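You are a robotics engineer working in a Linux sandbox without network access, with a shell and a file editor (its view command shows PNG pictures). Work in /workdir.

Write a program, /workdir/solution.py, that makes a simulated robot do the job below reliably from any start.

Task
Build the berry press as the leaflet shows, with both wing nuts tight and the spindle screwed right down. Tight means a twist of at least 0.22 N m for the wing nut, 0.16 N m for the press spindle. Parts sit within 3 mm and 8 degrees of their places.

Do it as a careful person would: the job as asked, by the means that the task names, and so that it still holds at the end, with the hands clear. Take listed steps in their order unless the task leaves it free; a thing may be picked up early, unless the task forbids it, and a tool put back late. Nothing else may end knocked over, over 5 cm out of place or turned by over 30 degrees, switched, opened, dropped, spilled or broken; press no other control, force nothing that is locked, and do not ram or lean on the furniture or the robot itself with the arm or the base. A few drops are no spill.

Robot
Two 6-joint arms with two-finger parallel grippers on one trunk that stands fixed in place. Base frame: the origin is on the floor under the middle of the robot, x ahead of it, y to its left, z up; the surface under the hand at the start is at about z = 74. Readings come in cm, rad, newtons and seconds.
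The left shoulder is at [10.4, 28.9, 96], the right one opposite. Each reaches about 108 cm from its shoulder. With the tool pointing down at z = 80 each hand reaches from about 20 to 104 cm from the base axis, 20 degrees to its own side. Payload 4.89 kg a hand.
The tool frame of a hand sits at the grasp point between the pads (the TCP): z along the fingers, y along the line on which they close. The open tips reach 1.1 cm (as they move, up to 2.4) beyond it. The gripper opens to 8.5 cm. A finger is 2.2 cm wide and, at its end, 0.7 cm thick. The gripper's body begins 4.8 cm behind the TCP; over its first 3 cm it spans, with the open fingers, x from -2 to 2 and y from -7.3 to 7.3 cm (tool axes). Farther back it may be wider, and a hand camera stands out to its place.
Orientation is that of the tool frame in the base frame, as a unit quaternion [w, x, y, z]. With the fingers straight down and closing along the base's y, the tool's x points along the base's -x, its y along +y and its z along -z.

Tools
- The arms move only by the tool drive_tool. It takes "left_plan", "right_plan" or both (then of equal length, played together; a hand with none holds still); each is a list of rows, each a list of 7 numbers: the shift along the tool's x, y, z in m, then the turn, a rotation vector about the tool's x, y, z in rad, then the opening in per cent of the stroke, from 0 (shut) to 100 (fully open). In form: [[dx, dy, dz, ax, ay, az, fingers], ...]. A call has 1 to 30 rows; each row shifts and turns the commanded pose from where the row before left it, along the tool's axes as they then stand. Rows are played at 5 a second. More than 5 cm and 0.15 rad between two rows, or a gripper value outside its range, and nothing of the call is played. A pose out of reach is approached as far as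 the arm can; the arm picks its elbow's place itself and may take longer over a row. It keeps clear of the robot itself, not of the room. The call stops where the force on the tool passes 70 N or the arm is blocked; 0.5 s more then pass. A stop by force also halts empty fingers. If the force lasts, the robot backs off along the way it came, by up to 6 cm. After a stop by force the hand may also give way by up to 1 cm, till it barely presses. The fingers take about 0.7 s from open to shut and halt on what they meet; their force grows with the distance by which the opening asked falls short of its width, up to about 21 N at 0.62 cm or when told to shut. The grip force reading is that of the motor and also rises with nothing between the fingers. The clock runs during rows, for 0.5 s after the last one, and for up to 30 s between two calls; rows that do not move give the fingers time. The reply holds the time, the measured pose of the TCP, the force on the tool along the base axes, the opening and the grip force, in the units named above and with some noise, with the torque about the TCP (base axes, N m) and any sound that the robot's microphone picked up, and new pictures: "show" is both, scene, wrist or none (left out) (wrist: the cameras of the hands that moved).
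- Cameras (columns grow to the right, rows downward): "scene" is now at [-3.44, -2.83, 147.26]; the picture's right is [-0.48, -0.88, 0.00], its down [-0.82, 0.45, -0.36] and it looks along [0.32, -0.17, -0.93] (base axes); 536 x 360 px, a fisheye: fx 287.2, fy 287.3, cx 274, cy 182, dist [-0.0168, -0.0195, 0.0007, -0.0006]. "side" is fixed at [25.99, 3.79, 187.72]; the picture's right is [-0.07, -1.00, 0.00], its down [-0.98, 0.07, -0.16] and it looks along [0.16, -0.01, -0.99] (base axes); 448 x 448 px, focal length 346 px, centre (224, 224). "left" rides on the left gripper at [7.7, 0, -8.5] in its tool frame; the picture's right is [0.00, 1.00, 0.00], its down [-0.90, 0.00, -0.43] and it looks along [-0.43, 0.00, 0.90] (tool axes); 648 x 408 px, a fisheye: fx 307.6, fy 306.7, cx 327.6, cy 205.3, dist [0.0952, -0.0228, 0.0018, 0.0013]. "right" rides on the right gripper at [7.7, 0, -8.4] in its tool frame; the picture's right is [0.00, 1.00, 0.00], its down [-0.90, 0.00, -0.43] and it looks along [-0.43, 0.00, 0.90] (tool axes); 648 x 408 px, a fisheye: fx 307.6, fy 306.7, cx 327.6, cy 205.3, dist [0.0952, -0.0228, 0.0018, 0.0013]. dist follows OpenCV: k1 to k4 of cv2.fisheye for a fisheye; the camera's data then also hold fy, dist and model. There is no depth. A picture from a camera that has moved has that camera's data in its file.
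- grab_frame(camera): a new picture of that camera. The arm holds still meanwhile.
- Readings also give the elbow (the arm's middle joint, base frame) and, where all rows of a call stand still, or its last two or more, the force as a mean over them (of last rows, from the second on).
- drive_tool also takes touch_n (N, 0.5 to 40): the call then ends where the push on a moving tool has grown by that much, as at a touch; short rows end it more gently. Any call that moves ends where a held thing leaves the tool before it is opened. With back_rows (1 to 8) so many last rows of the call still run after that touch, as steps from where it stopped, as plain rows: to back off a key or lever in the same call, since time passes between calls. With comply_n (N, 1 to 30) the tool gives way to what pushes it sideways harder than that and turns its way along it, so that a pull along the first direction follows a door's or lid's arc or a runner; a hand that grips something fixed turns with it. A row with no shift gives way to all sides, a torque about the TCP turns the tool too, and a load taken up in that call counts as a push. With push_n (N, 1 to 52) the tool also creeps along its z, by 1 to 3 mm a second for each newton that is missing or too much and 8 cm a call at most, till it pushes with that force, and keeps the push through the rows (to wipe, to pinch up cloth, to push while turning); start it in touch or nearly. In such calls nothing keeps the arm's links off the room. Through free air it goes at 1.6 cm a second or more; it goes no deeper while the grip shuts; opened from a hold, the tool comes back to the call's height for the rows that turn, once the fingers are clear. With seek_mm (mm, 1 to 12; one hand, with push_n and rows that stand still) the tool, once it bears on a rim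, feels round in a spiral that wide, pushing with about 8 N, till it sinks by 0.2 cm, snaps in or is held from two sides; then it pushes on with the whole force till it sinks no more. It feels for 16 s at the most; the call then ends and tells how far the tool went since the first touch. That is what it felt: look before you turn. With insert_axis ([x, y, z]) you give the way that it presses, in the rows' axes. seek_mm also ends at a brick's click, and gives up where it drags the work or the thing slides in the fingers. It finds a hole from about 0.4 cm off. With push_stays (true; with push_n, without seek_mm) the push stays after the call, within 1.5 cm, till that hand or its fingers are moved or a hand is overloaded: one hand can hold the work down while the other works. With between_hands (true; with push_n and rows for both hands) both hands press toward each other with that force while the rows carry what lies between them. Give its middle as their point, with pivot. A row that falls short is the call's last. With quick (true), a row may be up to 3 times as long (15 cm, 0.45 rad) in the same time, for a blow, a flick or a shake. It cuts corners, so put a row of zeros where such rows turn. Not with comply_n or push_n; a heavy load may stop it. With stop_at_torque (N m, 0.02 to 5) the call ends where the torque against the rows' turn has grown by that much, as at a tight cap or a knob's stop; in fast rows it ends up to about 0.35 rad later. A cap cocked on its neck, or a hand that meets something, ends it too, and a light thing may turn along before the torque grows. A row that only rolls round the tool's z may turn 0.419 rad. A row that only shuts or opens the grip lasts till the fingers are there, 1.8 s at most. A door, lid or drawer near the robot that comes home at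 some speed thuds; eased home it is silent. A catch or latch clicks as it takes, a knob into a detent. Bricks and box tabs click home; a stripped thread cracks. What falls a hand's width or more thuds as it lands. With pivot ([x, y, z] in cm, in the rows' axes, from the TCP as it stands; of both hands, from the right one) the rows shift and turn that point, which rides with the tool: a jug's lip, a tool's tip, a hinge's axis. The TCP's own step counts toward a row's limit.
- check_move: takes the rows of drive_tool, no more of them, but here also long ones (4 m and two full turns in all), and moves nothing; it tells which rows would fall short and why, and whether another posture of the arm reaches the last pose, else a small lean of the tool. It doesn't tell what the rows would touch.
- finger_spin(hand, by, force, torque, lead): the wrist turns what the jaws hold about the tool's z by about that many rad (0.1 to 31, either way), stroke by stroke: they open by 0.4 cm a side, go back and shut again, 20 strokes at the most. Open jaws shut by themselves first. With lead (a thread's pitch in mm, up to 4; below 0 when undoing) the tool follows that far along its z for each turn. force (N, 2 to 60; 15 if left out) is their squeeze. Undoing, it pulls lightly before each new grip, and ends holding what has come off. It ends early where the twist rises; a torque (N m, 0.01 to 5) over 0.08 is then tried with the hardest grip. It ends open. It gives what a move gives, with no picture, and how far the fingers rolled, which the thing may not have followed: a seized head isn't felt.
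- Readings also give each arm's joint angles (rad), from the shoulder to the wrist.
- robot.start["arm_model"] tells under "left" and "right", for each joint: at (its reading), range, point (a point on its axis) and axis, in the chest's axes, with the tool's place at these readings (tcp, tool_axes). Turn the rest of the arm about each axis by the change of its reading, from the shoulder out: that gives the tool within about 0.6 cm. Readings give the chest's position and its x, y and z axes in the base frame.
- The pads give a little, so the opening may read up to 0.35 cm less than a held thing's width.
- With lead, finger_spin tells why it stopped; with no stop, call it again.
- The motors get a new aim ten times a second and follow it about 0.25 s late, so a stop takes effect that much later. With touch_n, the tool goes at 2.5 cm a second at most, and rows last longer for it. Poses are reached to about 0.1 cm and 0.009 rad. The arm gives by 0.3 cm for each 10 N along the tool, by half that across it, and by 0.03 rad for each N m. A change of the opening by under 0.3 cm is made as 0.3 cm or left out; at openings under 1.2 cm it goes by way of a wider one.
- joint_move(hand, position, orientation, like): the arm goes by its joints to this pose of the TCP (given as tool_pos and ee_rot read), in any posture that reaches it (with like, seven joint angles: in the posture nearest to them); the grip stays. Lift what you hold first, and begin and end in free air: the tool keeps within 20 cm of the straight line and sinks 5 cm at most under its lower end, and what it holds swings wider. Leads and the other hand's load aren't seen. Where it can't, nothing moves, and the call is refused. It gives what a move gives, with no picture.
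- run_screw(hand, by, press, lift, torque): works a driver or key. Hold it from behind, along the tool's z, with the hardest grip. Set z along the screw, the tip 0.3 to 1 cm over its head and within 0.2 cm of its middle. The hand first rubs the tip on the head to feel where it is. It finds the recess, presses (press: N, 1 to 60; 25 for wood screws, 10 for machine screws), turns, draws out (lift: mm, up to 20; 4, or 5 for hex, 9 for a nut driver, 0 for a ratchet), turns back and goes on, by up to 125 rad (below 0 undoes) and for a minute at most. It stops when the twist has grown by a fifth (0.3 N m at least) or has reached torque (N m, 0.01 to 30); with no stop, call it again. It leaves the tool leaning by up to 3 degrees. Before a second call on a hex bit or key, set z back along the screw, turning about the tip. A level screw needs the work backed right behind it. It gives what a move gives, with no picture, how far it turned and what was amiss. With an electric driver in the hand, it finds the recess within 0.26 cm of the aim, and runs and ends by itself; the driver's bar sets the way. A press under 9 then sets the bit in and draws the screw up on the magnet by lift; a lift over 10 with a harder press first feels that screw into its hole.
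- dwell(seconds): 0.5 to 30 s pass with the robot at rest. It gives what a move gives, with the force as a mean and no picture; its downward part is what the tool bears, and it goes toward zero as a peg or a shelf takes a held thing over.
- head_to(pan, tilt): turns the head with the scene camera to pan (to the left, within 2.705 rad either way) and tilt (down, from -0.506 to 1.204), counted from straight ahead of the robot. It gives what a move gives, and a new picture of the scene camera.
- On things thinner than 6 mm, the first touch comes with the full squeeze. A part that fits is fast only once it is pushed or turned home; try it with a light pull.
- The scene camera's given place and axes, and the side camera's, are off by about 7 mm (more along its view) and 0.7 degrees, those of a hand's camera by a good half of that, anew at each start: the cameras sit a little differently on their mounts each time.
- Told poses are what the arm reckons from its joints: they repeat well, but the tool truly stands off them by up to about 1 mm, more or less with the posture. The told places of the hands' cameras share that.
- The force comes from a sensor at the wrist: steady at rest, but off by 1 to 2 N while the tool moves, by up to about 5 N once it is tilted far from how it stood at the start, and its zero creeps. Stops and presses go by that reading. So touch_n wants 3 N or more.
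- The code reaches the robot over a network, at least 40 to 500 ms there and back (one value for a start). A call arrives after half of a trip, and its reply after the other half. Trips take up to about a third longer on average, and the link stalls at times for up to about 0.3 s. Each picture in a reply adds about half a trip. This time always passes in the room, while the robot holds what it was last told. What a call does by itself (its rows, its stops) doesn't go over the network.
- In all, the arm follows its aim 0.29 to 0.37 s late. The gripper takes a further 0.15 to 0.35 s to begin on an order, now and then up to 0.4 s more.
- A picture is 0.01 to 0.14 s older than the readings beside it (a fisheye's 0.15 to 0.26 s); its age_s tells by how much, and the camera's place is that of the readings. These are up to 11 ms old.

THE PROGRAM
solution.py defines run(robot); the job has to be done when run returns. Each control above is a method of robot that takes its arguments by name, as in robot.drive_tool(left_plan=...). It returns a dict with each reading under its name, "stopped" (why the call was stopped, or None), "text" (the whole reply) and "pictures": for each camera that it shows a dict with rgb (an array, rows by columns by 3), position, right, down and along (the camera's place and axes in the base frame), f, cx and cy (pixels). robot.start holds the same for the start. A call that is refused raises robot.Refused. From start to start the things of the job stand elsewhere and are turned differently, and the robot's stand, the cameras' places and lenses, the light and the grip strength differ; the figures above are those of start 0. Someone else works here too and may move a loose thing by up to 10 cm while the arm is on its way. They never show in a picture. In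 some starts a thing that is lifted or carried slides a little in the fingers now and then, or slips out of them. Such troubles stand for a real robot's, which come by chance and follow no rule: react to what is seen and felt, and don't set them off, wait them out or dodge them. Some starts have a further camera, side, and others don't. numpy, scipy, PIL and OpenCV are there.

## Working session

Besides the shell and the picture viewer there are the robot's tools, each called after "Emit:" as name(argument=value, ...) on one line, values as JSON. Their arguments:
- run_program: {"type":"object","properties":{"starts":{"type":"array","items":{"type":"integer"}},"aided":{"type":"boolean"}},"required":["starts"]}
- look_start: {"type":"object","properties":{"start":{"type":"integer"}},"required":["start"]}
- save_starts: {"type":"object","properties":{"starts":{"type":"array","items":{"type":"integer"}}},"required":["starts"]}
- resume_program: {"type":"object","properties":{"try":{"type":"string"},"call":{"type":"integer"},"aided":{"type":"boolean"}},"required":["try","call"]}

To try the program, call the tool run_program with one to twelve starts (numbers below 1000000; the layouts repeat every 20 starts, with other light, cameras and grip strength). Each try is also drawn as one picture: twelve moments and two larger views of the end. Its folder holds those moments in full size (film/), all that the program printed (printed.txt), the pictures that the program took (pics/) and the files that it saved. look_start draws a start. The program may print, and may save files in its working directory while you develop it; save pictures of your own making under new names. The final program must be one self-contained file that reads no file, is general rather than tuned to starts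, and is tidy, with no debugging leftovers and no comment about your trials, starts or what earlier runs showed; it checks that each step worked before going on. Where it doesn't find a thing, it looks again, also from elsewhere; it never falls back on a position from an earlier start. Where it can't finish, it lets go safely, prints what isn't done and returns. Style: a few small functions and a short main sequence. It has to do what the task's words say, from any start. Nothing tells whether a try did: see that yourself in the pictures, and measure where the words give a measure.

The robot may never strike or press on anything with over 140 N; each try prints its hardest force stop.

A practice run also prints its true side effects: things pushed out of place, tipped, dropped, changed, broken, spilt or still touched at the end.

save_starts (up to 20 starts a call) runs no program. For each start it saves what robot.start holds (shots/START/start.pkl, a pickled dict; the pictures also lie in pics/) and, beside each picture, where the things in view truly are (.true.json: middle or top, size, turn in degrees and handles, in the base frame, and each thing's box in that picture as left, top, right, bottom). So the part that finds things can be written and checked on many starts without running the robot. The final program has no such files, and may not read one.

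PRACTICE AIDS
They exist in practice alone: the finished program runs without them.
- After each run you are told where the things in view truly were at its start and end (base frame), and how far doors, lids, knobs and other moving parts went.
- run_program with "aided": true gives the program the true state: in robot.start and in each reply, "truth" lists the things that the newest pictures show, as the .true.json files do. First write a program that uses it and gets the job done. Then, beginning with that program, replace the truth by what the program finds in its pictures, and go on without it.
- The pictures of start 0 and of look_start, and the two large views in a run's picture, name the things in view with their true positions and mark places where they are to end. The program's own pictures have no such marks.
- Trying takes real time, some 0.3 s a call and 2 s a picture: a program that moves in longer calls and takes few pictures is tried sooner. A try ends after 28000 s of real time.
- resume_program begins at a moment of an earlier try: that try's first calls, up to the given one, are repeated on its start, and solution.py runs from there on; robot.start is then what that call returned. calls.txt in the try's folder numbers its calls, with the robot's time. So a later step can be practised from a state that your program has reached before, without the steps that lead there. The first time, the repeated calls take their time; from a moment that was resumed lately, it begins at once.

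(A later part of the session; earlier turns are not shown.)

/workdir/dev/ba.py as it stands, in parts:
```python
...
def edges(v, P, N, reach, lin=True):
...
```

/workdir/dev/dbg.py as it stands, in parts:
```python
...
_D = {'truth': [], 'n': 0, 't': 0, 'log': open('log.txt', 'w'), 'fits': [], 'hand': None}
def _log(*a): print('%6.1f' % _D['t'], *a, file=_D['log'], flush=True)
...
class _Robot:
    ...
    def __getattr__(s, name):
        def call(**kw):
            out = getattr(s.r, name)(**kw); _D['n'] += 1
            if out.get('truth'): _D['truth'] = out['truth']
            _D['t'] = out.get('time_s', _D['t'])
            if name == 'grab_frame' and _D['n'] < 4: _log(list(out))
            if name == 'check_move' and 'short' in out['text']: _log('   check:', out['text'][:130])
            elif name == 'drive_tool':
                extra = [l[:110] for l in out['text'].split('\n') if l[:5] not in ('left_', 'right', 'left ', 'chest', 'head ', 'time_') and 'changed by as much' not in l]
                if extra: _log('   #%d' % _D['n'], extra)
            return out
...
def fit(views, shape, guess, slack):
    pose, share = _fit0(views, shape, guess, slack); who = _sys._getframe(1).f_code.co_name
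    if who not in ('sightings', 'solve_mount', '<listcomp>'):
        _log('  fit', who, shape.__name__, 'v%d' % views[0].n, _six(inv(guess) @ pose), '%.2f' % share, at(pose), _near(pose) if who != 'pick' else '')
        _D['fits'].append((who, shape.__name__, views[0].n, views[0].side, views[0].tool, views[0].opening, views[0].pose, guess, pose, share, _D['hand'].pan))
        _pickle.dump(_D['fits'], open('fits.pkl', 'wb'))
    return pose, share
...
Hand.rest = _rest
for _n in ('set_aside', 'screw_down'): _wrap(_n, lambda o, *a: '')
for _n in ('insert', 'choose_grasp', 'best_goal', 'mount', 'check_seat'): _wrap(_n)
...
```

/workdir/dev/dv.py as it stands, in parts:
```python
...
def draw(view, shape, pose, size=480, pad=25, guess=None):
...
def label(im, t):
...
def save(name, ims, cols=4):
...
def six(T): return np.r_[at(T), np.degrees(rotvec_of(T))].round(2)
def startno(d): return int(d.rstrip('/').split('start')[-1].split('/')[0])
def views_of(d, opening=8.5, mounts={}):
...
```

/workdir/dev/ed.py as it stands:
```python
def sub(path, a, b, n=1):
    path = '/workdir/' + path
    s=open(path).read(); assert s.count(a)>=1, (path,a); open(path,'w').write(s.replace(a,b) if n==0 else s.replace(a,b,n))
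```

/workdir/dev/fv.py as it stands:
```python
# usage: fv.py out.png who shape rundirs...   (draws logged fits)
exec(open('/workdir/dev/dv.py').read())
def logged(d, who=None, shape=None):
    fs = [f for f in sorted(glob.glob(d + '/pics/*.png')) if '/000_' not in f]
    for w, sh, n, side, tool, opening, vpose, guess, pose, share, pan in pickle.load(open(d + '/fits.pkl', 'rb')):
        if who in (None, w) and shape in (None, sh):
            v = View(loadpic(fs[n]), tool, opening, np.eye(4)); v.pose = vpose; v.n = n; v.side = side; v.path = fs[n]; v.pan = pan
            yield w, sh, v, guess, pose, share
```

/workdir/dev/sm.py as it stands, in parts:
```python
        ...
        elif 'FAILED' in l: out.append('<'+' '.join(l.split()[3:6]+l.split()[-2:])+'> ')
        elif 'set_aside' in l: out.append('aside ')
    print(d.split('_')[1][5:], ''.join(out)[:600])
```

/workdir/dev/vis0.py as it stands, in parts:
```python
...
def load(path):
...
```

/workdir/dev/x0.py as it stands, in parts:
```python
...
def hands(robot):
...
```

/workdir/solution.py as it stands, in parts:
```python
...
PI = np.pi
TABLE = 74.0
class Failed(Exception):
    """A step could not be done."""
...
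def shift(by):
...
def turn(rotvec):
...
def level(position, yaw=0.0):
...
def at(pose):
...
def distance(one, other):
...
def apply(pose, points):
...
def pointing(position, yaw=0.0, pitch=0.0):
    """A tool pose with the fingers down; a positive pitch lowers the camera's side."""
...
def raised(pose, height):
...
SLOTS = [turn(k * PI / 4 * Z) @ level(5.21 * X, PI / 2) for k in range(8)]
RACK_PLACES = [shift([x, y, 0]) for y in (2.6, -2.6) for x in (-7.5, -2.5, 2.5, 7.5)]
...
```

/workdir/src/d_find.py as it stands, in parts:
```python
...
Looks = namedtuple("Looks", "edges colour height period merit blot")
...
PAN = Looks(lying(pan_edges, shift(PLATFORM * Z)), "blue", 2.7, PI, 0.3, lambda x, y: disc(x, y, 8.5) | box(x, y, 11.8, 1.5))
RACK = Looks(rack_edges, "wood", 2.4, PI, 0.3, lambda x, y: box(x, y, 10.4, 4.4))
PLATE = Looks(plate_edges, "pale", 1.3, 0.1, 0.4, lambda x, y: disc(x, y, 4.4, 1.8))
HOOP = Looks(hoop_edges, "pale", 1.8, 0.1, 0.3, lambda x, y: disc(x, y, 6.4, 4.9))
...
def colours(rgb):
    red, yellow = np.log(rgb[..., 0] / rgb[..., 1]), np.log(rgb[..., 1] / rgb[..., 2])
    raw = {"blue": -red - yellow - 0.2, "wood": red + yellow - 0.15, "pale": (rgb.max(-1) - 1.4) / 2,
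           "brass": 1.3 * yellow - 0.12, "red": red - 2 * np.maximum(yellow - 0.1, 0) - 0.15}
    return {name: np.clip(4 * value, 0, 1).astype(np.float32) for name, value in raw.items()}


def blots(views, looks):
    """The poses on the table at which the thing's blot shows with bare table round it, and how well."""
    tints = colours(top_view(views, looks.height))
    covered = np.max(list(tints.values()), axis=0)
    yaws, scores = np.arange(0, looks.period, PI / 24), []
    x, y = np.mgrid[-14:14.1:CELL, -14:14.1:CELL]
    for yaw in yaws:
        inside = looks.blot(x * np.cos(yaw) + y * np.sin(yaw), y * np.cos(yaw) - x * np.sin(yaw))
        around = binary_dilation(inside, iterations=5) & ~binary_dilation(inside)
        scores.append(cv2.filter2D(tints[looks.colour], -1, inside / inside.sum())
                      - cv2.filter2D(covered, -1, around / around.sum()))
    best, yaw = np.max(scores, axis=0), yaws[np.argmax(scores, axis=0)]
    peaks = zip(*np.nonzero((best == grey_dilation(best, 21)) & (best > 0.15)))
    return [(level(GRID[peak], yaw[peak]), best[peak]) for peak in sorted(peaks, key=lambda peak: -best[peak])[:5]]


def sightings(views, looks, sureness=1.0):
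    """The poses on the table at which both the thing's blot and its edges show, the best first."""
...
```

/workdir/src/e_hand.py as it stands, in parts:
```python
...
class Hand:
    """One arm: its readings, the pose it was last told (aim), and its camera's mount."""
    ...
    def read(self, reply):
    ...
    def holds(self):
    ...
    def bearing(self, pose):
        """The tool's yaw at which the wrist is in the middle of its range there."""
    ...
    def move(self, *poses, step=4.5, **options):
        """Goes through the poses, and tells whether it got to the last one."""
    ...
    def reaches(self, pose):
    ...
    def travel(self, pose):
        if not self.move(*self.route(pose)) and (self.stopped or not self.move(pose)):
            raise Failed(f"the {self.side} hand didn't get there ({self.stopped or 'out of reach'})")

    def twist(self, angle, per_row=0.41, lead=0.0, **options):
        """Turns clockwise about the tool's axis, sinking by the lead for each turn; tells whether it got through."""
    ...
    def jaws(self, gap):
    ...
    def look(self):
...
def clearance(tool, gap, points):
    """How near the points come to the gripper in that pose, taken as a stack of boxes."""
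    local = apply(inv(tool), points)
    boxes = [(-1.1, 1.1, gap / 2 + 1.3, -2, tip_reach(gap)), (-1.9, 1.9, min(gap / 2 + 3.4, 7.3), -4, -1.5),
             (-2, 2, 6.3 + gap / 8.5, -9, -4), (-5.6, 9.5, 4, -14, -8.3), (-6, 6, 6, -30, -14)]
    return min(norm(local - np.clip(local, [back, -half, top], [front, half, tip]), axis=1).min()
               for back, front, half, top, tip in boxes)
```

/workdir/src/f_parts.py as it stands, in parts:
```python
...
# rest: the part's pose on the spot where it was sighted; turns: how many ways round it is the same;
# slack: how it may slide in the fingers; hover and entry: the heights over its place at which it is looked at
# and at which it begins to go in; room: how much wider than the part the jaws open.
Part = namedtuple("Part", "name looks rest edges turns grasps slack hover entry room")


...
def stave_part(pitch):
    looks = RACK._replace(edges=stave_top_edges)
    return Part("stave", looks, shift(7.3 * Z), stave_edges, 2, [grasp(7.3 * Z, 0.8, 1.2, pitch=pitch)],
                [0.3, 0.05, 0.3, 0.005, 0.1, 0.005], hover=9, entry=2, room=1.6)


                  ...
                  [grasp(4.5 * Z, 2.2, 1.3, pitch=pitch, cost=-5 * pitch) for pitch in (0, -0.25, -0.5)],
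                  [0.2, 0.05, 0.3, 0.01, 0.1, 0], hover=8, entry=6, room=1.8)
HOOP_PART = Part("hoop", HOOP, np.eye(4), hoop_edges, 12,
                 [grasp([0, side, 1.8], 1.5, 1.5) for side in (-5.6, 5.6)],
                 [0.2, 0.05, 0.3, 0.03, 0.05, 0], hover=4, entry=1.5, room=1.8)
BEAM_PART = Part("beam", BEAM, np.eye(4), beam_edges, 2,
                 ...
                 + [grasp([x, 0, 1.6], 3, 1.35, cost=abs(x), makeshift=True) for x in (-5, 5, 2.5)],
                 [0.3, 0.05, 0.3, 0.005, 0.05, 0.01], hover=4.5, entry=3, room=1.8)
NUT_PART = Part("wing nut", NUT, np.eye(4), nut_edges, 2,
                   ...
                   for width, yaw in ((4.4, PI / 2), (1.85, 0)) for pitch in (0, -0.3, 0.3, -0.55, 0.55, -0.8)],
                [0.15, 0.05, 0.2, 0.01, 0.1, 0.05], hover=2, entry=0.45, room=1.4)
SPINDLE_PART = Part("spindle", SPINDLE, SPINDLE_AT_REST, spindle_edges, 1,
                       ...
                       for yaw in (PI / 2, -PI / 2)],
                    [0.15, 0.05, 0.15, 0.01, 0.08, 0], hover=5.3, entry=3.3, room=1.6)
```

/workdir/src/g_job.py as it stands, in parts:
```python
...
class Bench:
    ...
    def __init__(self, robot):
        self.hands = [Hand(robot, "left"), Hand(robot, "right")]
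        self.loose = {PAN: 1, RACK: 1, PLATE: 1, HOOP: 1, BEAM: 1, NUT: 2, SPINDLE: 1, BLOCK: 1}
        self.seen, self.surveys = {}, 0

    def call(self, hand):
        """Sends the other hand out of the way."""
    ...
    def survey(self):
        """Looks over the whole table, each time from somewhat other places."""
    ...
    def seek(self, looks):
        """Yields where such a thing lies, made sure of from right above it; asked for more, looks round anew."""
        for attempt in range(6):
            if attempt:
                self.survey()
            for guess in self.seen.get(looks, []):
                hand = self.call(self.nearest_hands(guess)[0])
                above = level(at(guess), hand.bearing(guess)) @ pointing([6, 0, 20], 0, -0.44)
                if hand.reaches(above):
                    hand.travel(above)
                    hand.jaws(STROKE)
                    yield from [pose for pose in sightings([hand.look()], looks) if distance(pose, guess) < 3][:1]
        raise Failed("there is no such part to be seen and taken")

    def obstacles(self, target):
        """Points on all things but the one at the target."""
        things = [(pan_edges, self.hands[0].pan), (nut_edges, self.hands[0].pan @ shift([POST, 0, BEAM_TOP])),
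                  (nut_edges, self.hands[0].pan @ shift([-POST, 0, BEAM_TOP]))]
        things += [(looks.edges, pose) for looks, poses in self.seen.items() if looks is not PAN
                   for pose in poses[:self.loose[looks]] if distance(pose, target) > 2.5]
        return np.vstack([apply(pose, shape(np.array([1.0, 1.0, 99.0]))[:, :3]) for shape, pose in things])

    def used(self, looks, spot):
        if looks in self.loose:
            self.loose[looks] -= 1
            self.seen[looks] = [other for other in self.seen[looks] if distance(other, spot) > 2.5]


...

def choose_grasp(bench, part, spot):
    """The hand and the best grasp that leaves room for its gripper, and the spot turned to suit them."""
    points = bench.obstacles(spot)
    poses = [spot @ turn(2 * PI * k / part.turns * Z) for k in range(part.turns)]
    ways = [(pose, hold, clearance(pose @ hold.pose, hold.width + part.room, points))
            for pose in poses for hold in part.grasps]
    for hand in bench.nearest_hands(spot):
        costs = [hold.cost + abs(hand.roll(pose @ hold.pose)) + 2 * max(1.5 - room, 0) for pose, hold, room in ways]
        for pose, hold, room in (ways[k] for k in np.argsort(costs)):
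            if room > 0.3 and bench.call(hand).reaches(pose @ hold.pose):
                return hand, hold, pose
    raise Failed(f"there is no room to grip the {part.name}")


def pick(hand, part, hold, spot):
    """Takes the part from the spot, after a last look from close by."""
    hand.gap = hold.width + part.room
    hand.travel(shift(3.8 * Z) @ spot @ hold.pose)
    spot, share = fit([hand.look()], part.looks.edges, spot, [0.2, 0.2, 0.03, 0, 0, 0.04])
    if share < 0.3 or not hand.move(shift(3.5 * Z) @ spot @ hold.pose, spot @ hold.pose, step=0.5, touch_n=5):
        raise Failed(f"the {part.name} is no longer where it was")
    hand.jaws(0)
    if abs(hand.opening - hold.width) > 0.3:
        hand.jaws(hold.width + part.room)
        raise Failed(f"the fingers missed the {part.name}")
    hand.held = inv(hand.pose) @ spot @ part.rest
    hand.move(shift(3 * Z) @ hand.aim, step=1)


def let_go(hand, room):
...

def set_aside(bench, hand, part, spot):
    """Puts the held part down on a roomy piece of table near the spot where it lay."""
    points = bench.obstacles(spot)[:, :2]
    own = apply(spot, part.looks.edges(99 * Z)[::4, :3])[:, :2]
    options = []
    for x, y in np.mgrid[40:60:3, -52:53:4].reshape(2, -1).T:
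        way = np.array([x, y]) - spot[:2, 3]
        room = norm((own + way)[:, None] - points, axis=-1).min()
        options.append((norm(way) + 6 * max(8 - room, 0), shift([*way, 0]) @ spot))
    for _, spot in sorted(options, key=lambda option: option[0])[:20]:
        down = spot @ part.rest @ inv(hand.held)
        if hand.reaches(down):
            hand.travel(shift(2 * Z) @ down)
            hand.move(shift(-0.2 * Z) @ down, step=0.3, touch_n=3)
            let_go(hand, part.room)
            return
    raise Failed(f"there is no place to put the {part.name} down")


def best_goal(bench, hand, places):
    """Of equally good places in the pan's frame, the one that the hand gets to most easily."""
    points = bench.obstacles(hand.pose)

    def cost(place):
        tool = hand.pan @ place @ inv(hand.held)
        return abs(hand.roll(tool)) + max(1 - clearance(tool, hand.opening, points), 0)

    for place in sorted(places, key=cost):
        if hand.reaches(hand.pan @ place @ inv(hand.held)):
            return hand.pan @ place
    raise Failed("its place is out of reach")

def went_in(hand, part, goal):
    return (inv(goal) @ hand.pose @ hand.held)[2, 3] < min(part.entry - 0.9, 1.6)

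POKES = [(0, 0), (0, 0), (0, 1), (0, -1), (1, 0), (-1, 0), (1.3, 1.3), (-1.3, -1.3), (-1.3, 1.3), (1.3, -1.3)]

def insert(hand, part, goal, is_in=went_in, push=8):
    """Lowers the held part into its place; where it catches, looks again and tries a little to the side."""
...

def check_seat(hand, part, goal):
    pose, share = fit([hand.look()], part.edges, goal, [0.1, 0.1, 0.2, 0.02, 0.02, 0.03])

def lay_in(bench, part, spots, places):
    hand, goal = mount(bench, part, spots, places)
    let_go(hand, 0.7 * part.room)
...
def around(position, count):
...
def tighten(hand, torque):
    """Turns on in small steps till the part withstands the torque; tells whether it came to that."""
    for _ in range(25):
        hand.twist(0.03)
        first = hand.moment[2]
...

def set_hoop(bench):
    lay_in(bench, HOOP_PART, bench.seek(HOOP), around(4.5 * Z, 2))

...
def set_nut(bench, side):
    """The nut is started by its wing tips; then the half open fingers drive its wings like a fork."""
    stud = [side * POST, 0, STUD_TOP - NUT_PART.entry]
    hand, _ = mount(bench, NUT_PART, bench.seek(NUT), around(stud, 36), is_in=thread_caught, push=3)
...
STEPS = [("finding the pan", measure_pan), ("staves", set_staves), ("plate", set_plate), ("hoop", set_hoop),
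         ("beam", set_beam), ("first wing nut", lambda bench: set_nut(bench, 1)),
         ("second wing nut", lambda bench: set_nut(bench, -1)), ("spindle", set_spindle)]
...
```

View /workdir/dev/o.png

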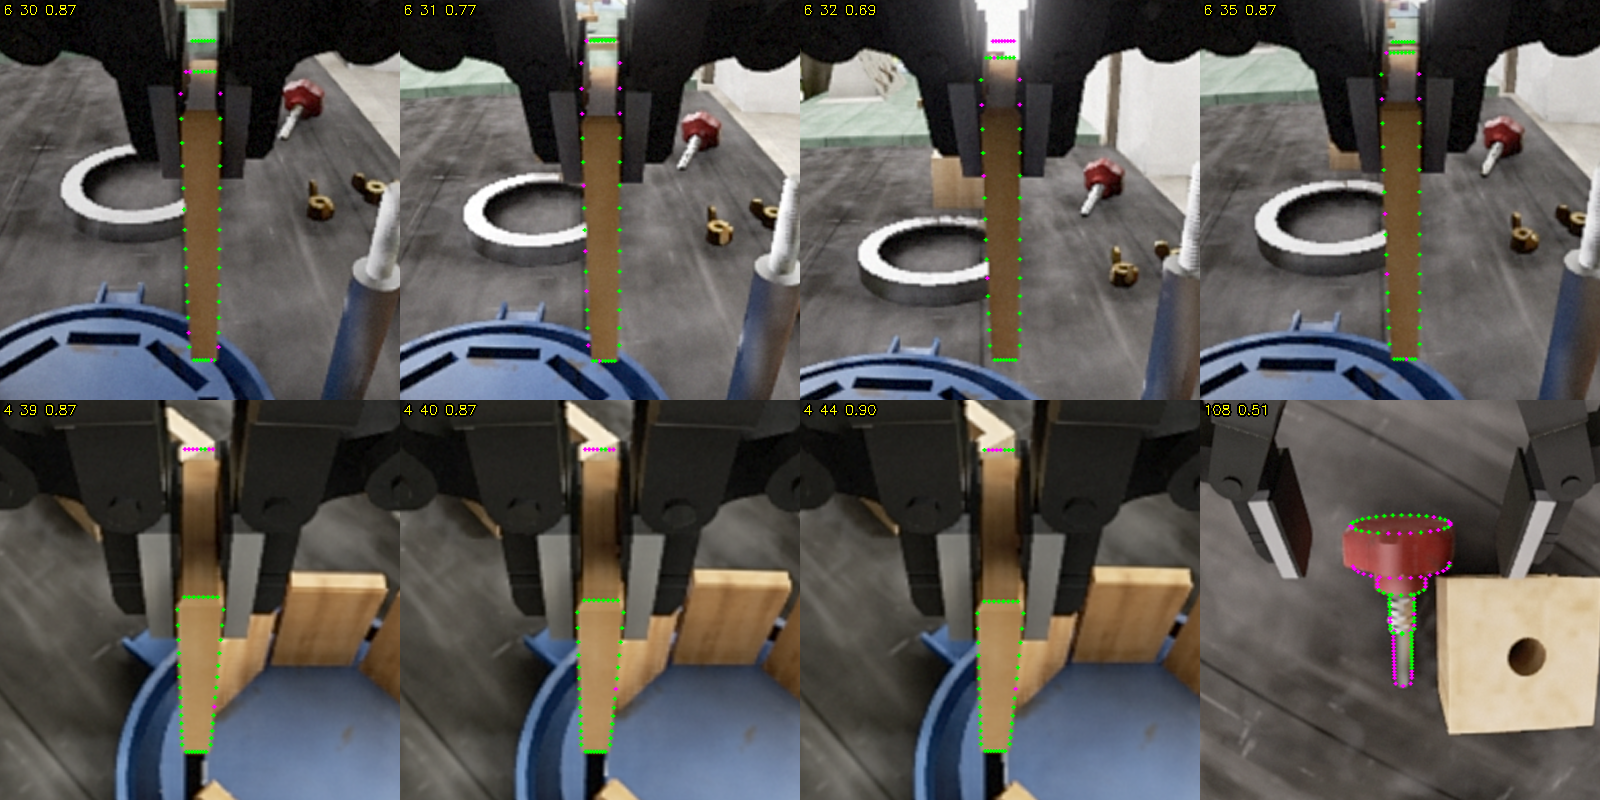

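```bash
cd /workdir && grep -E "fit pick|RACK v2[45]" runs/017_start8/log.txt | cut -c1-130; cat > dev/st.py <<'EOF'
exec(open('/workdir/dev/fv.py').read())
rows={}
for r in sys.argv[1:]:
  for d in glob.glob(f'/workdir/runs/{r}_*'):
    for w, sh, n, side, tool, opening, vpose, guess, pose, share, pan in pickle.load(open(d + '/fits.pkl', 'rb')):
        c=six(inv(guess)@pose); rows.setdefault((w,sh),[]).append([share,norm(c[:2]),abs(c[2]),norm(c[3:5]),startno(d),n])
for k in sorted(rows):
    a=np.array(rows[k]); i=a[:,0].argmin()
    print('%-11s%-16s n%3d share'%(*k,len(a)), np.percentile(a[:,0],[0,10,50]).round(2),'(s%d v%d)'%tuple(a[i,4:]),'xy',np.percentile(a[:,1],[50,90,100]).round(2),'z',np.percentile(a[:,2],[50,90,100]).round(2),'tilt',np.percentile(a[:,3],[50,100]).round(1))
EOF
python3 dev/st.py 017
cat > dev/t8.py <<'EOF'
exec(open('/workdir/dev/fv.py').read())
ims=[]
for s,ks in ((8,(3,4,5)),):
    L=list(logged(f'runs/017_start{s}','pick'))
    for k in ks:
        w,sh,v,guess,pose,share=L[k]
        ims.append(label(draw(v, stave_top_edges, pose, size=400,pad=70), f'{s} {v.n} {share:.2f}'))
for s in (1,4,5,7,9):
    w,sh,v,guess,pose,share=list(logged(f'runs/017_start{s}','check_seat','beam_edges'))[-1]
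    ims.append(label(draw(v, beam_edges, pose, size=400), f'{s} {v.n} {share:.2f}'))
save('o.png', ims, 4)
EOF
python3 dev/t8.py
```

```text
 112.0 sightings #58 RACK v24 [[52.9, 22.6, 67.8]]
 128.2 sightings #63 RACK v25 [[53.0, 22.6, 67.7]]
 135.9   fit pick stave_top_edges v26 [ 0.02  0.04 -0.02  0.    0.    0.42] 0.69 [47.76 16.65 74.03] 
 161.7   fit pick stave_top_edges v29 [-0.05 -0.01 -0.    0.    0.    2.25] 0.72 [49.64 21.36 74.05] 
 187.3   fit pick stave_top_edges v32 [ 0.07  0.74  0.01  0.    0.   -0.7 ] 0.62 [50.86 26.28 74.07] 
 211.4   fit pick stave_top_edges v35 [-0.06  0.57  0.02  0.    0.    0.91] 0.94 [52.88 30.72 74.07] 
 240.4   fit pick stave_top_edges v38 [-0.01 -0.35  0.01  0.    0.   -0.13] 0.53 [52.86 14.57 74.06] 
 247.3   fit pick stave_top_edges v39 [-0.1   0.48  0.02  0.    0.   -0.95] 0.94 [53.96 19.42 74.07] 
 274.3   fit pick stave_top_edges v42 [-0.09  0.28  0.01  0.    0.   -0.55] 0.78 [56.04 23.99 74.06] 
 298.1   fit pick stave_top_edges v45 [-0.1   0.3   0.    0.    0.   -2.82] 0.81 [57.91 28.62 74.05] 
check_seat beam_edges       n  5 share [0.58 0.6  0.67] (s9 v61) xy [0.08 0.12 0.14] z [0.12 0.15 0.16] tilt [0.6 1. ]
check_seat hoop_edges       n  6 share [0.95 0.95 0.99] (s5 v58) xy [0.06 0.1  0.13] z [0.06 0.07 0.07] tilt [0.2 0.3]
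check_seat nut_edges        n  9 share [0.72 0.74 0.82] (s7 v67) xy [0.05 0.06 0.1 ] z [0.11 0.16 0.17] tilt [0.9 1.6]
check_seat plate_edges      n  7 share [0.7  0.7  0.74] (s7 v53) xy [0.08 0.18 0.25] z [0.03 0.05 0.06] tilt [0.6 0.7]
check_seat spindle_edges    n  6 share [0.42 0.43 0.47] (s5 v88) xy [0.07 0.11 0.11] z [0.04 0.08 0.1 ] tilt [0.8 1.3]
check_seat stave_edges      n 77 share [0.48 0.56 0.67] (s2 v37) xy [0.09 0.16 0.2 ] z [0.11 0.22 0.38] tilt [2.  4.4]
insert     beam_edges       n  5 share [0.62 0.63 0.66] (s4 v65) xy [0.1  0.17 0.19] z [0.07 0.43 0.66] tilt [0.7 5.3]
insert     hoop_edges       n 17 share [0.67 0.71 0.86] (s2 v62) xy [0.02 0.1  0.15] z [0.03 0.45 0.61] tilt [0.3 4.2]
insert     nut_edges        n  9 share [0.76 0.78 0.82] (s5 v76) xy [0.04 0.16 0.17] z [0.1  0.16 0.17] tilt [0.4 2. ]
insert     plate_edges      n  7 share [0.64 0.66 0.7 ] (s5 v52) xy [0.09 0.13 0.14] z [0.05 0.09 0.1 ] tilt [1.5 1.8]
insert     spindle_edges    n  3 share [0.39 0.43 0.59] (s7 v79) xy [0.14 0.17 0.17] z [0.03 0.04 0.04] tilt [0.6 1.6]
insert     stave_edges      n 98 share [0.69 0.83 0.94] (s6 v32) xy [0.12 0.33 0.6 ] z [0.06 0.3  0.5 ] tilt [0.8 8.8]
pick       <lambda>         n 10 share [0.39 0.46 0.52] (s5 v85) xy [0.06 0.13 0.15] z [0.01 0.02 0.03] tilt [0. 0.]
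pick       beam_edges       n  5 share [0.89 0.9  0.93] (s5 v60) xy [0.05 0.14 0.2 ] z [0.03 0.08 0.11] tilt [0. 0.]
pick       hoop_edges       n  9 share [0.89 0.95 1.  ] (s2 v61) xy [0.06 0.07 0.08] z [0.04 0.06 0.07] tilt [0. 0.]
pick       nut_edges        n 18 share [0.02 0.57 0.87] (s5 v64) xy [0.08 0.18 0.58] z [0.01 0.01 0.01] tilt [0. 0.]
pick       plate_edges      n  7 share [0.8  0.82 0.83] (s1 v52) xy [0.04 0.06 0.07] z [0.03 0.11 0.14] tilt [0. 0.]
pick       stave_top_edges  n 80 share [0.5  0.59 0.78] (s0 v26) xy [0.12 0.39 0.74] z [0.01 0.02 0.03] tilt [0. 0.]
```

View /workdir/dev/o.png

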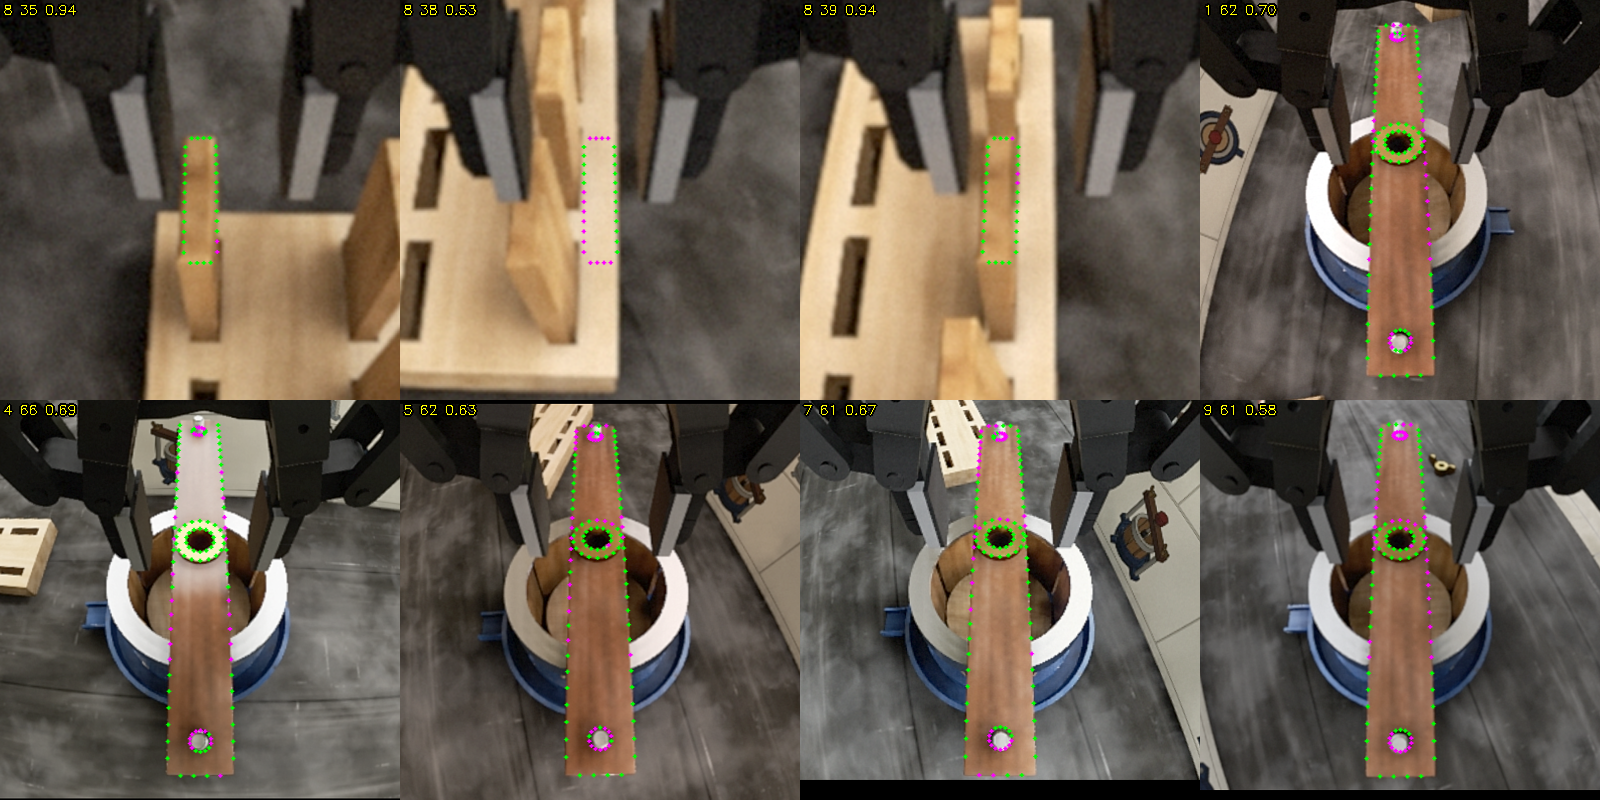

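```bash
cd /workdir && python3 - <<'EOF'
exec(open('/workdir/dev/ed.py').read())
s=open('src/f_parts.py').read()
s=s.replace('''# slack: how it may slide in the fingers; hover and entry: the heights over its place at which it is looked at
# and at which it begins to go in; room: how much wider than the part the jaws open.
Part = namedtuple("Part", "name looks rest edges turns grasps slack hover entry room")
''','''# slack: how it may slide in the fingers; room: how much wider than the part the jaws open.
Part = namedtuple("Part", "name looks rest edges turns grasps slack heights room")

# Heights over a part's place: where it is looked at, where it begins to go in, where it counts as in,
# and how far the hand lowers it at the most.
Heights = namedtuple("Heights", "hover entry inside lowest", defaults=[-0.3])
''')
s=s.replace('[0.3, 0.05, 0.3, 0.005, 0.1, 0.005], hover=9, entry=2,','[0.2, 0.05, 0.3, 0.005, 0.06, 0.005], Heights(9, 2, 1),')
s=s.replace('hover=8, entry=6,','Heights(8, 6, 1),').replace('hover=4, entry=1.5,','Heights(4, 1.5, 1.3, 0.85),')
s=s.replace('hover=4.5, entry=3,','Heights(5, 3, 1),').replace('hover=2, entry=0.45,','Heights(2, 0.45, 0.6),').replace('hover=5.3, entry=3.3,','Heights(5.3, 3.3, 1.6),')
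open('src/f_parts.py','w').write(s)

sub('src/e_hand.py','''    """How near the points come to the gripper in that pose, taken as a stack of boxes."""
    local = apply(inv(tool), points)
''','''    """How near the points come to the gripper, taken as a stack of boxes, on its way down to that pose."""
    local = apply(inv(tool), np.vstack([points - up * Z for up in (0, 1, 2, 3.5, 5, 7, 10)]))
''')
sub('src/d_find.py','RACK = Looks(rack_edges, "wood"','RACK = Looks(rack_edges, "any"')
sub('src/d_find.py','''    return {name: np.clip(4''','''    raw["any"] = np.max(list(raw.values()), axis=0)
    return {name: np.clip(4''')
sub('src/d_find.py','''    covered = np.max(list(tints.values()), axis=0)
''','')
sub('src/d_find.py','cv2.filter2D(covered,','cv2.filter2D(tints["any"],')

s=open('src/g_job.py').read()
s=s.replace('self.seen, self.surveys = {}, 0','self.seen, self.built, self.surveys = {}, [], 0')
a=s.index('        things = [(pan_edges'); b=s.index('        things += [(looks')
s=s[:a]+'        things = [(pan_edges, self.hands[0].pan), *self.built]\n'+s[b:]
s=s.replace('''    def used(self, looks, spot):
        if looks in self.loose:
            self.loose[looks] -= 1
            self.seen[looks] = [other for other in self.seen[looks] if distance(other, spot) > 2.5]
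''','''    def add(self, part, spot, goal):
        """Notes that the part from the spot is now on the press."""
        self.built.append((part.edges, goal))
        if part.looks in self.loose:
            self.loose[part.looks] -= 1
            self.seen[part.looks] = [other for other in self.seen[part.looks] if distance(other, spot) > 2.5]
''')
s=s.replace('[0.2, 0.2, 0.03, 0, 0, 0.04]','[0.1, 0.1, 0.03, 0, 0, 0.02]')
a=s.index('def set_aside'); b=s.index('def best_goal')
s=s[:a]+'''def free_spot(bench, hand, part, spot):
    """A roomy piece of table near the spot, where the hand can put the held part."""
    points = bench.obstacles(spot)
    own = apply(spot, part.looks.edges(99 * Z)[::4, :3])

    def cost(way):
        gaps = norm((own + way)[:, None, :2] - points[:, :2], axis=-1)
        return norm(way) + 10 * max(np.max(6 + (points[:, 2] - TABLE) / 2 - gaps), 0)

    ways = np.mgrid[40:60:3, -52:53:4, TABLE:TABLE + 1].reshape(3, -1).T - at(spot)
    for way in sorted(ways, key=cost)[:20]:
        if hand.reaches(shift(way) @ spot @ part.rest @ inv(hand.held)):
            return shift(way) @ spot
    return spot


'''+s[b:]
s=s.replace('< min(part.entry - 0.9, 1.6)','< part.heights.inside')
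a=s.index('def insert'); b=s.index('def check_seat')
s=s[:a]+'''def look_at_held(hand, part, held, pose):
    """Sees how the part sits in the fingers, from here and from the pose, so against two backgrounds."""
    first = hand.look()
    hand.move(pose)
    second = hand.look()
    if not hand.holds():
        raise Failed(f"the {part.name} slipped out")
    first.pose, first.tool = second.pose, second.tool
    found, share = fit([first, second], part.edges, hand.pose @ held, part.slack)
    hand.held = inv(hand.pose) @ found if share > 0.3 else held


def insert(hand, part, goal, is_in=went_in, push=8):
    """Lowers the held part into its place; where it catches, looks again and tries a little to the side."""
    held, heights = hand.held, part.heights
    over = shift(heights.hover * Z) @ goal @ inv(held)
    hand.travel(shift(5 * Z) @ over)
    for poke in POKES:
        look_at_held(hand, part, held, over)
        tool = goal @ shift(0.12 * np.r_[poke, 0]) @ inv(hand.held)
        hand.move(shift((heights.entry + 0.7) * Z) @ tool, step=2)
        hand.move(shift(heights.lowest * Z) @ tool, step=0.25, touch_n=push)
        if hand.holds() and is_in(hand, part, goal):
            return
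        hand.move(raised(hand.aim, over[2, 3]), shift(5 * Z) @ over, step=2)
    raise Failed(f"the {part.name} doesn't go in")


def put_down(hand, part, spot):
    insert(hand, part, spot @ part.rest, push=4)
    let_go(hand, part.room)


def mount(bench, part, spots, places, **options):
    """Takes the part from the next spot to one of the places, anew after a mishap; gives the hand and that pose."""
    for mishaps, spot in enumerate(spots):
        try:
            hand, hold, spot = choose_grasp(bench, part, spot, mishaps)
            pick(hand, part, hold, spot)
            if hold.makeshift:
                put_down(hand, part, free_spot(bench, hand, part, spot))
                continue
            goal = best_goal(bench, hand, places)
            insert(hand, part, goal, **options)
            bench.add(part, spot, goal)
            return hand, goal
        except Failed as mishap:
            print(f"Trying again: {mishap}.")
            for hand in filter(Hand.holds, bench.hands):
                put_down(hand, part, spot)


'''+s[b:]
s=s.replace('def choose_grasp(bench, part, spot):\n    """The hand and the best grasp that leaves room for its gripper, and the spot turned to suit them."""',
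 'def choose_grasp(bench, part, spot, mishaps):\n    """The hand, a grasp with room for its gripper, and the spot turned to suit; after mishaps it tries others."""')
s=s.replace('''        for pose, hold, room in (ways[k] for k in np.argsort(costs)):''','''        costs += np.random.default_rng(mishaps).uniform(0, 6 * max(mishaps - 1, 0), len(costs))
        for pose, hold, room in (ways[k] for k in np.argsort(costs)):''')
s=s.replace('''def lay_in(bench, part, spots, places):
    hand, goal = mount(bench, part, spots, places)''','''def lay_in(bench, part, spots, places, **options):
    hand, goal = mount(bench, part, spots, places, **options)''')
s=s.replace('''def set_hoop(bench):
    lay_in(bench, HOOP_PART, bench.seek(HOOP), around(4.5 * Z, 2))''','''def hoop_went_on(hand, part, goal):
    """Where the hoop's far side catches on a stave, it tips in the fingers."""
    pose, _ = fit([hand.look()], hoop_edges, hand.pose @ hand.held, part.slack)
    return went_in(hand, part, goal) and norm(pose[:2, 2]) < 0.035


def set_hoop(bench):
    """The hoop slides the last bit by itself, as the inner finger would pinch a stave."""
    lay_in(bench, HOOP_PART, bench.seek(HOOP), around(4.5 * Z, 2), is_in=hoop_went_on, push=4)''')
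s=s.replace('NUT_PART.entry','NUT_PART.heights.entry')
s=s.replace('''    for _ in range(25):
        hand.twist(0.03)''','''    for _ in range(30):
        hand.twist(0.025)''')
open('src/g_job.py','w').write(s)
sub('src/e_hand.py','''hand didn't get there ({self.stopped or 'out of reach'})")''','''hand was stopped or lost its load on the way")''')
sub('dev/dbg.py',"('set_aside', 'screw_down')","('put_down', 'screw_down')")
sub('dev/sm.py',"'set_aside' in l","'put_down' in l")
sub('dev/dbg.py',"            if name == 'grab_frame' and _D['n'] < 4: _log(list(out))\n","")
sub('dev/dbg.py',"views[0]","views[-1]",0)
sub('dev/dbg.py',"who = _sys._getframe(1).f_code.co_name\n","who = _sys._getframe(1).f_code.co_name.replace('look_at_held', 'insert')\n")
EOF
cat > dev/drop.py <<'EOF'

# ---- practice only: lets parts fall, to exercise the recoveries
_pick1 = pick
def pick(hand, part, hold, spot):
    _pick1(hand, part, hold, spot)
    rng = _D.setdefault('rng', np.random.default_rng(int(abs(hand.pan[0, 3]) * 1e4)))
    plan = _D.setdefault('plan', {n: (rng.integers(8) if n == 'stave' else 0) for n in _DROPS})
    plan[part.name] = plan.get(part.name, -1) - 1
    if plan[part.name] == -1:
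        up = rng.uniform(0, 6)
        hand.move(shift(np.r_[rng.normal(size=2) * .25, up]) @ hand.aim @ turn(rng.normal(size=3) * .06))
        hand.jaws(hand.opening + 1.5); hand.move(shift(9 * Z) @ hand.aim); hand.jaws(0); _log('DROPPED', part.name, up)
EOF
cat > dev/x8.py <<'EOF'

_DROPS = ['stave']
def _staves(bench):
    rack = next(bench.seek(RACK)); spots = iter([rack @ place for place in RACK_PLACES])
    try:
        for slot in (0, 4, 1, 2, 3, 5, 6, 7):
            lay_in(bench, stave_part(0.5 * (slot % 4 == 0)), spots, [SLOTS[slot] @ way for way in around(4.7 * Z, 2)])
    except TypeError: pass
    bench.survey()
    hand = bench.call(bench.hands[0])
    hand.travel(level(at(rack), hand.bearing(rack)) @ pointing([6, 0, 24], 0, -0.44)); hand.look()
    left = [t for t in _D['truth'] if t['name'] == 'oak stave' and norm(t['centre'] - at(hand.pan)) > 7]; views = []
    for t in left[:1]:
        guess = shift(np.r_[t['centre'][:2], TABLE])
        for yaw, out, up, pitch in ((0, 6, 20, -.44), (0, 1, 15, 0), (2, 1, 15, 0), (-2, 1, 15, 0)):
            hand.travel(level(at(guess), hand.bearing(guess) + yaw) @ pointing([out, 0, up], 0, pitch)); hand.look()
    _pickle.dump((left, rack, hand.pan, {h.side: h.mount for h in bench.hands}), open('fallen.pkl', 'wb'))
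STEPS[1:] = [('staves', _staves)]
EOF
cat > dev/t9.py <<'EOF'
exec(open('/workdir/dev/dv.py').read())
for s,last in ((3,77),(8,68),(6,None),(4,24),(9,24)):
    V=views_of(f'runs/017_start{s}'); last=last or len(V)-1
    W=V[last-3:last+1]
    print(s,[(at(p)[:2],round(float(sc),2)) for p,sc in blots(W,RACK)],[six(p)[[0,1,5]] for p in sightings(W,RACK,.5)])
EOF
python3 dev/t9.py; cat src/*.py dev/dbg.py dev/drop.py dev/x8.py > solution.py; python3 -c "exec(open('solution.py').read())"; rm -f log.txt
```

```text
3 [(array([54.5 , 23.75]), 0.88), (array([ 22.  , -25.25]), 0.56), (array([20.25, 28.75]), 0.54), (array([ 22.  , -37.75]), 0.5), (array([ 22.  , -30.25]), 0.5)] [array([ 54.61,  23.62, 104.16]), array([20.04, 28.  , 89.97]), array([ 20.67, -37.11,  90.29]), array([ 23.38, -24.92,  90.17]), array([ 20.64, -29.77,  90.19])]
8 [(array([51.75, 23.  ]), 0.85), (array([ 73.  , -34.25]), 0.56), (array([ 14.25, -66.  ]), 0.53), (array([44.25, 15.5 ]), 0.52), (array([69.  ,  0.75]), 0.51)] [array([51.82, 22.74, 66.99]), array([ 72.85, -34.02,   2.25]), array([68.52,  0.43,  2.63]), array([ 14.39, -65.7 ,  89.69])]
6 [(array([68.75, 20.5 ]), 0.88), (array([89.75,  2.5 ]), 0.61), (array([61.  , -9.25]), 0.55), (array([ 83. , -32.5]), 0.55), (array([21.75, 28.75]), 0.52)] [array([68.91, 20.46, 76.23]), array([ 89.19,   1.23, -10.31]), array([22.11, 28.04, 89.19]), array([ 83.02, -32.49, 170.13])]
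4 [(array([63.5 , 21.75]), 0.8), (array([83.25,  3.  ]), 0.62), (array([87.,  3.]), 0.52), (array([ 83.75, -30.25]), 0.52), (array([53.75, -8.25]), 0.52)] [array([63.9 , 21.69, 86.56]), array([83.08,  3.01,  0.5 ]), array([ 83.73, -30.29,   1.15]), array([86.38,  3.04,  0.69])]
9 [(array([56.5, 17. ]), 0.73), (array([78.25, 10.  ]), 0.54), (array([ 20.75, -36.5 ]), 0.52), (array([47. , -5.5]), 0.51), (array([ 50.75, -13.25]), 0.5)] [array([ 56.69,  17.25, 121.16]), array([78.3 ,  9.78,  5.93]), array([ 19.33, -36.25,  89.97])]
```

```bash
cd /workdir && python3 - <<'EOF'
exec(open('/workdir/dev/ed.py').read())
sub('src/g_job.py','for guess in self.seen.get(looks, []):','for guess in self.seen.get(looks, [])[:self.loose[looks]]:')
sub('src/d_find.py','RACK = Looks(rack_edges, "any", 2.4, PI, 0.3','RACK = Looks(rack_edges, "any", 2.4, PI, 0.35')
EOF
cat src/*.py dev/dbg.py dev/drop.py dev/x8.py > solution.py; cat dev/t5.py; python3 - <<'EOF'
import json,glob
for s in range(20):
    for f in glob.glob(f'/workdir/shots/{s}/pics/*scene*.true.json')[:1]:
        T=json.load(open(f)); T=T if isinstance(T,list) else T.get('things',T)
        if s==0: print([t for t in T if 'leaflet' in t['name']])
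EOF
```

```text
from dv import *
K = {'press pan': PAN._replace(edges=lying(pan_edges, shift(3.4 * Z))), 'stave rack': RACK, 'pressing plate': PLATE, 'steel hoop': HOOP, 'press beam': BEAM, 'wing nut': NUT, 'press spindle': SPINDLE, 'spindle block': BLOCK}
def job(d):
    T = truths(d); V = views_of(d)[:2 if '013' in d else 4]; out = d[-2:]
    for n, k in K.items():
        C = [at(level(t['centre'], np.radians(t['yaw'])) @ shift(1.3 * Y * (n == 'press pan')))[:2] for t in T.get(n, [])]
        good, bad = [], (0, 0)
        for pose, s in blots(V, k):
            P = apply(pose, k.edges(50 * Z)[:, :3])
            v = max(V, key=lambda v: v.shows(P).mean() * unit(at(v.pose) - at(pose))[2] ** 3)
            p, q = fit([v], k.edges, pose, [.5, .5, .3, 0, 0, .12])
            if C and min(norm(at(p)[:2] - c) for c in C) < (4 if n == 'press spindle' else 1.2): good.append((s, q))
            elif s * q > bad[0] * bad[1]: bad = (s, q)
        out += ' |' + n.split()[-1][:3] + ' ' + ' '.join('%2d/%2d' % (100 * s, 99 * q) for s, q in good) + ' (%2d/%2d)' % (100 * bad[0], 99 * bad[1])
    return out
from multiprocessing import Pool
t = time.time()
for o in Pool(2).map(job, sorted(glob.glob('../runs/01[35]_*'))): print(o)
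print(time.time() - t)
[{'name': 'press leaflet', 'centre': [73.0, 6.0, 87.3], 'size': [42.0, 19.3, 26.5], 'yaw': -94.0, 'tilt': 0, 'foot_top_z': [74.0, 100.5], 'box': [52, 7, 215, 141]}]
```

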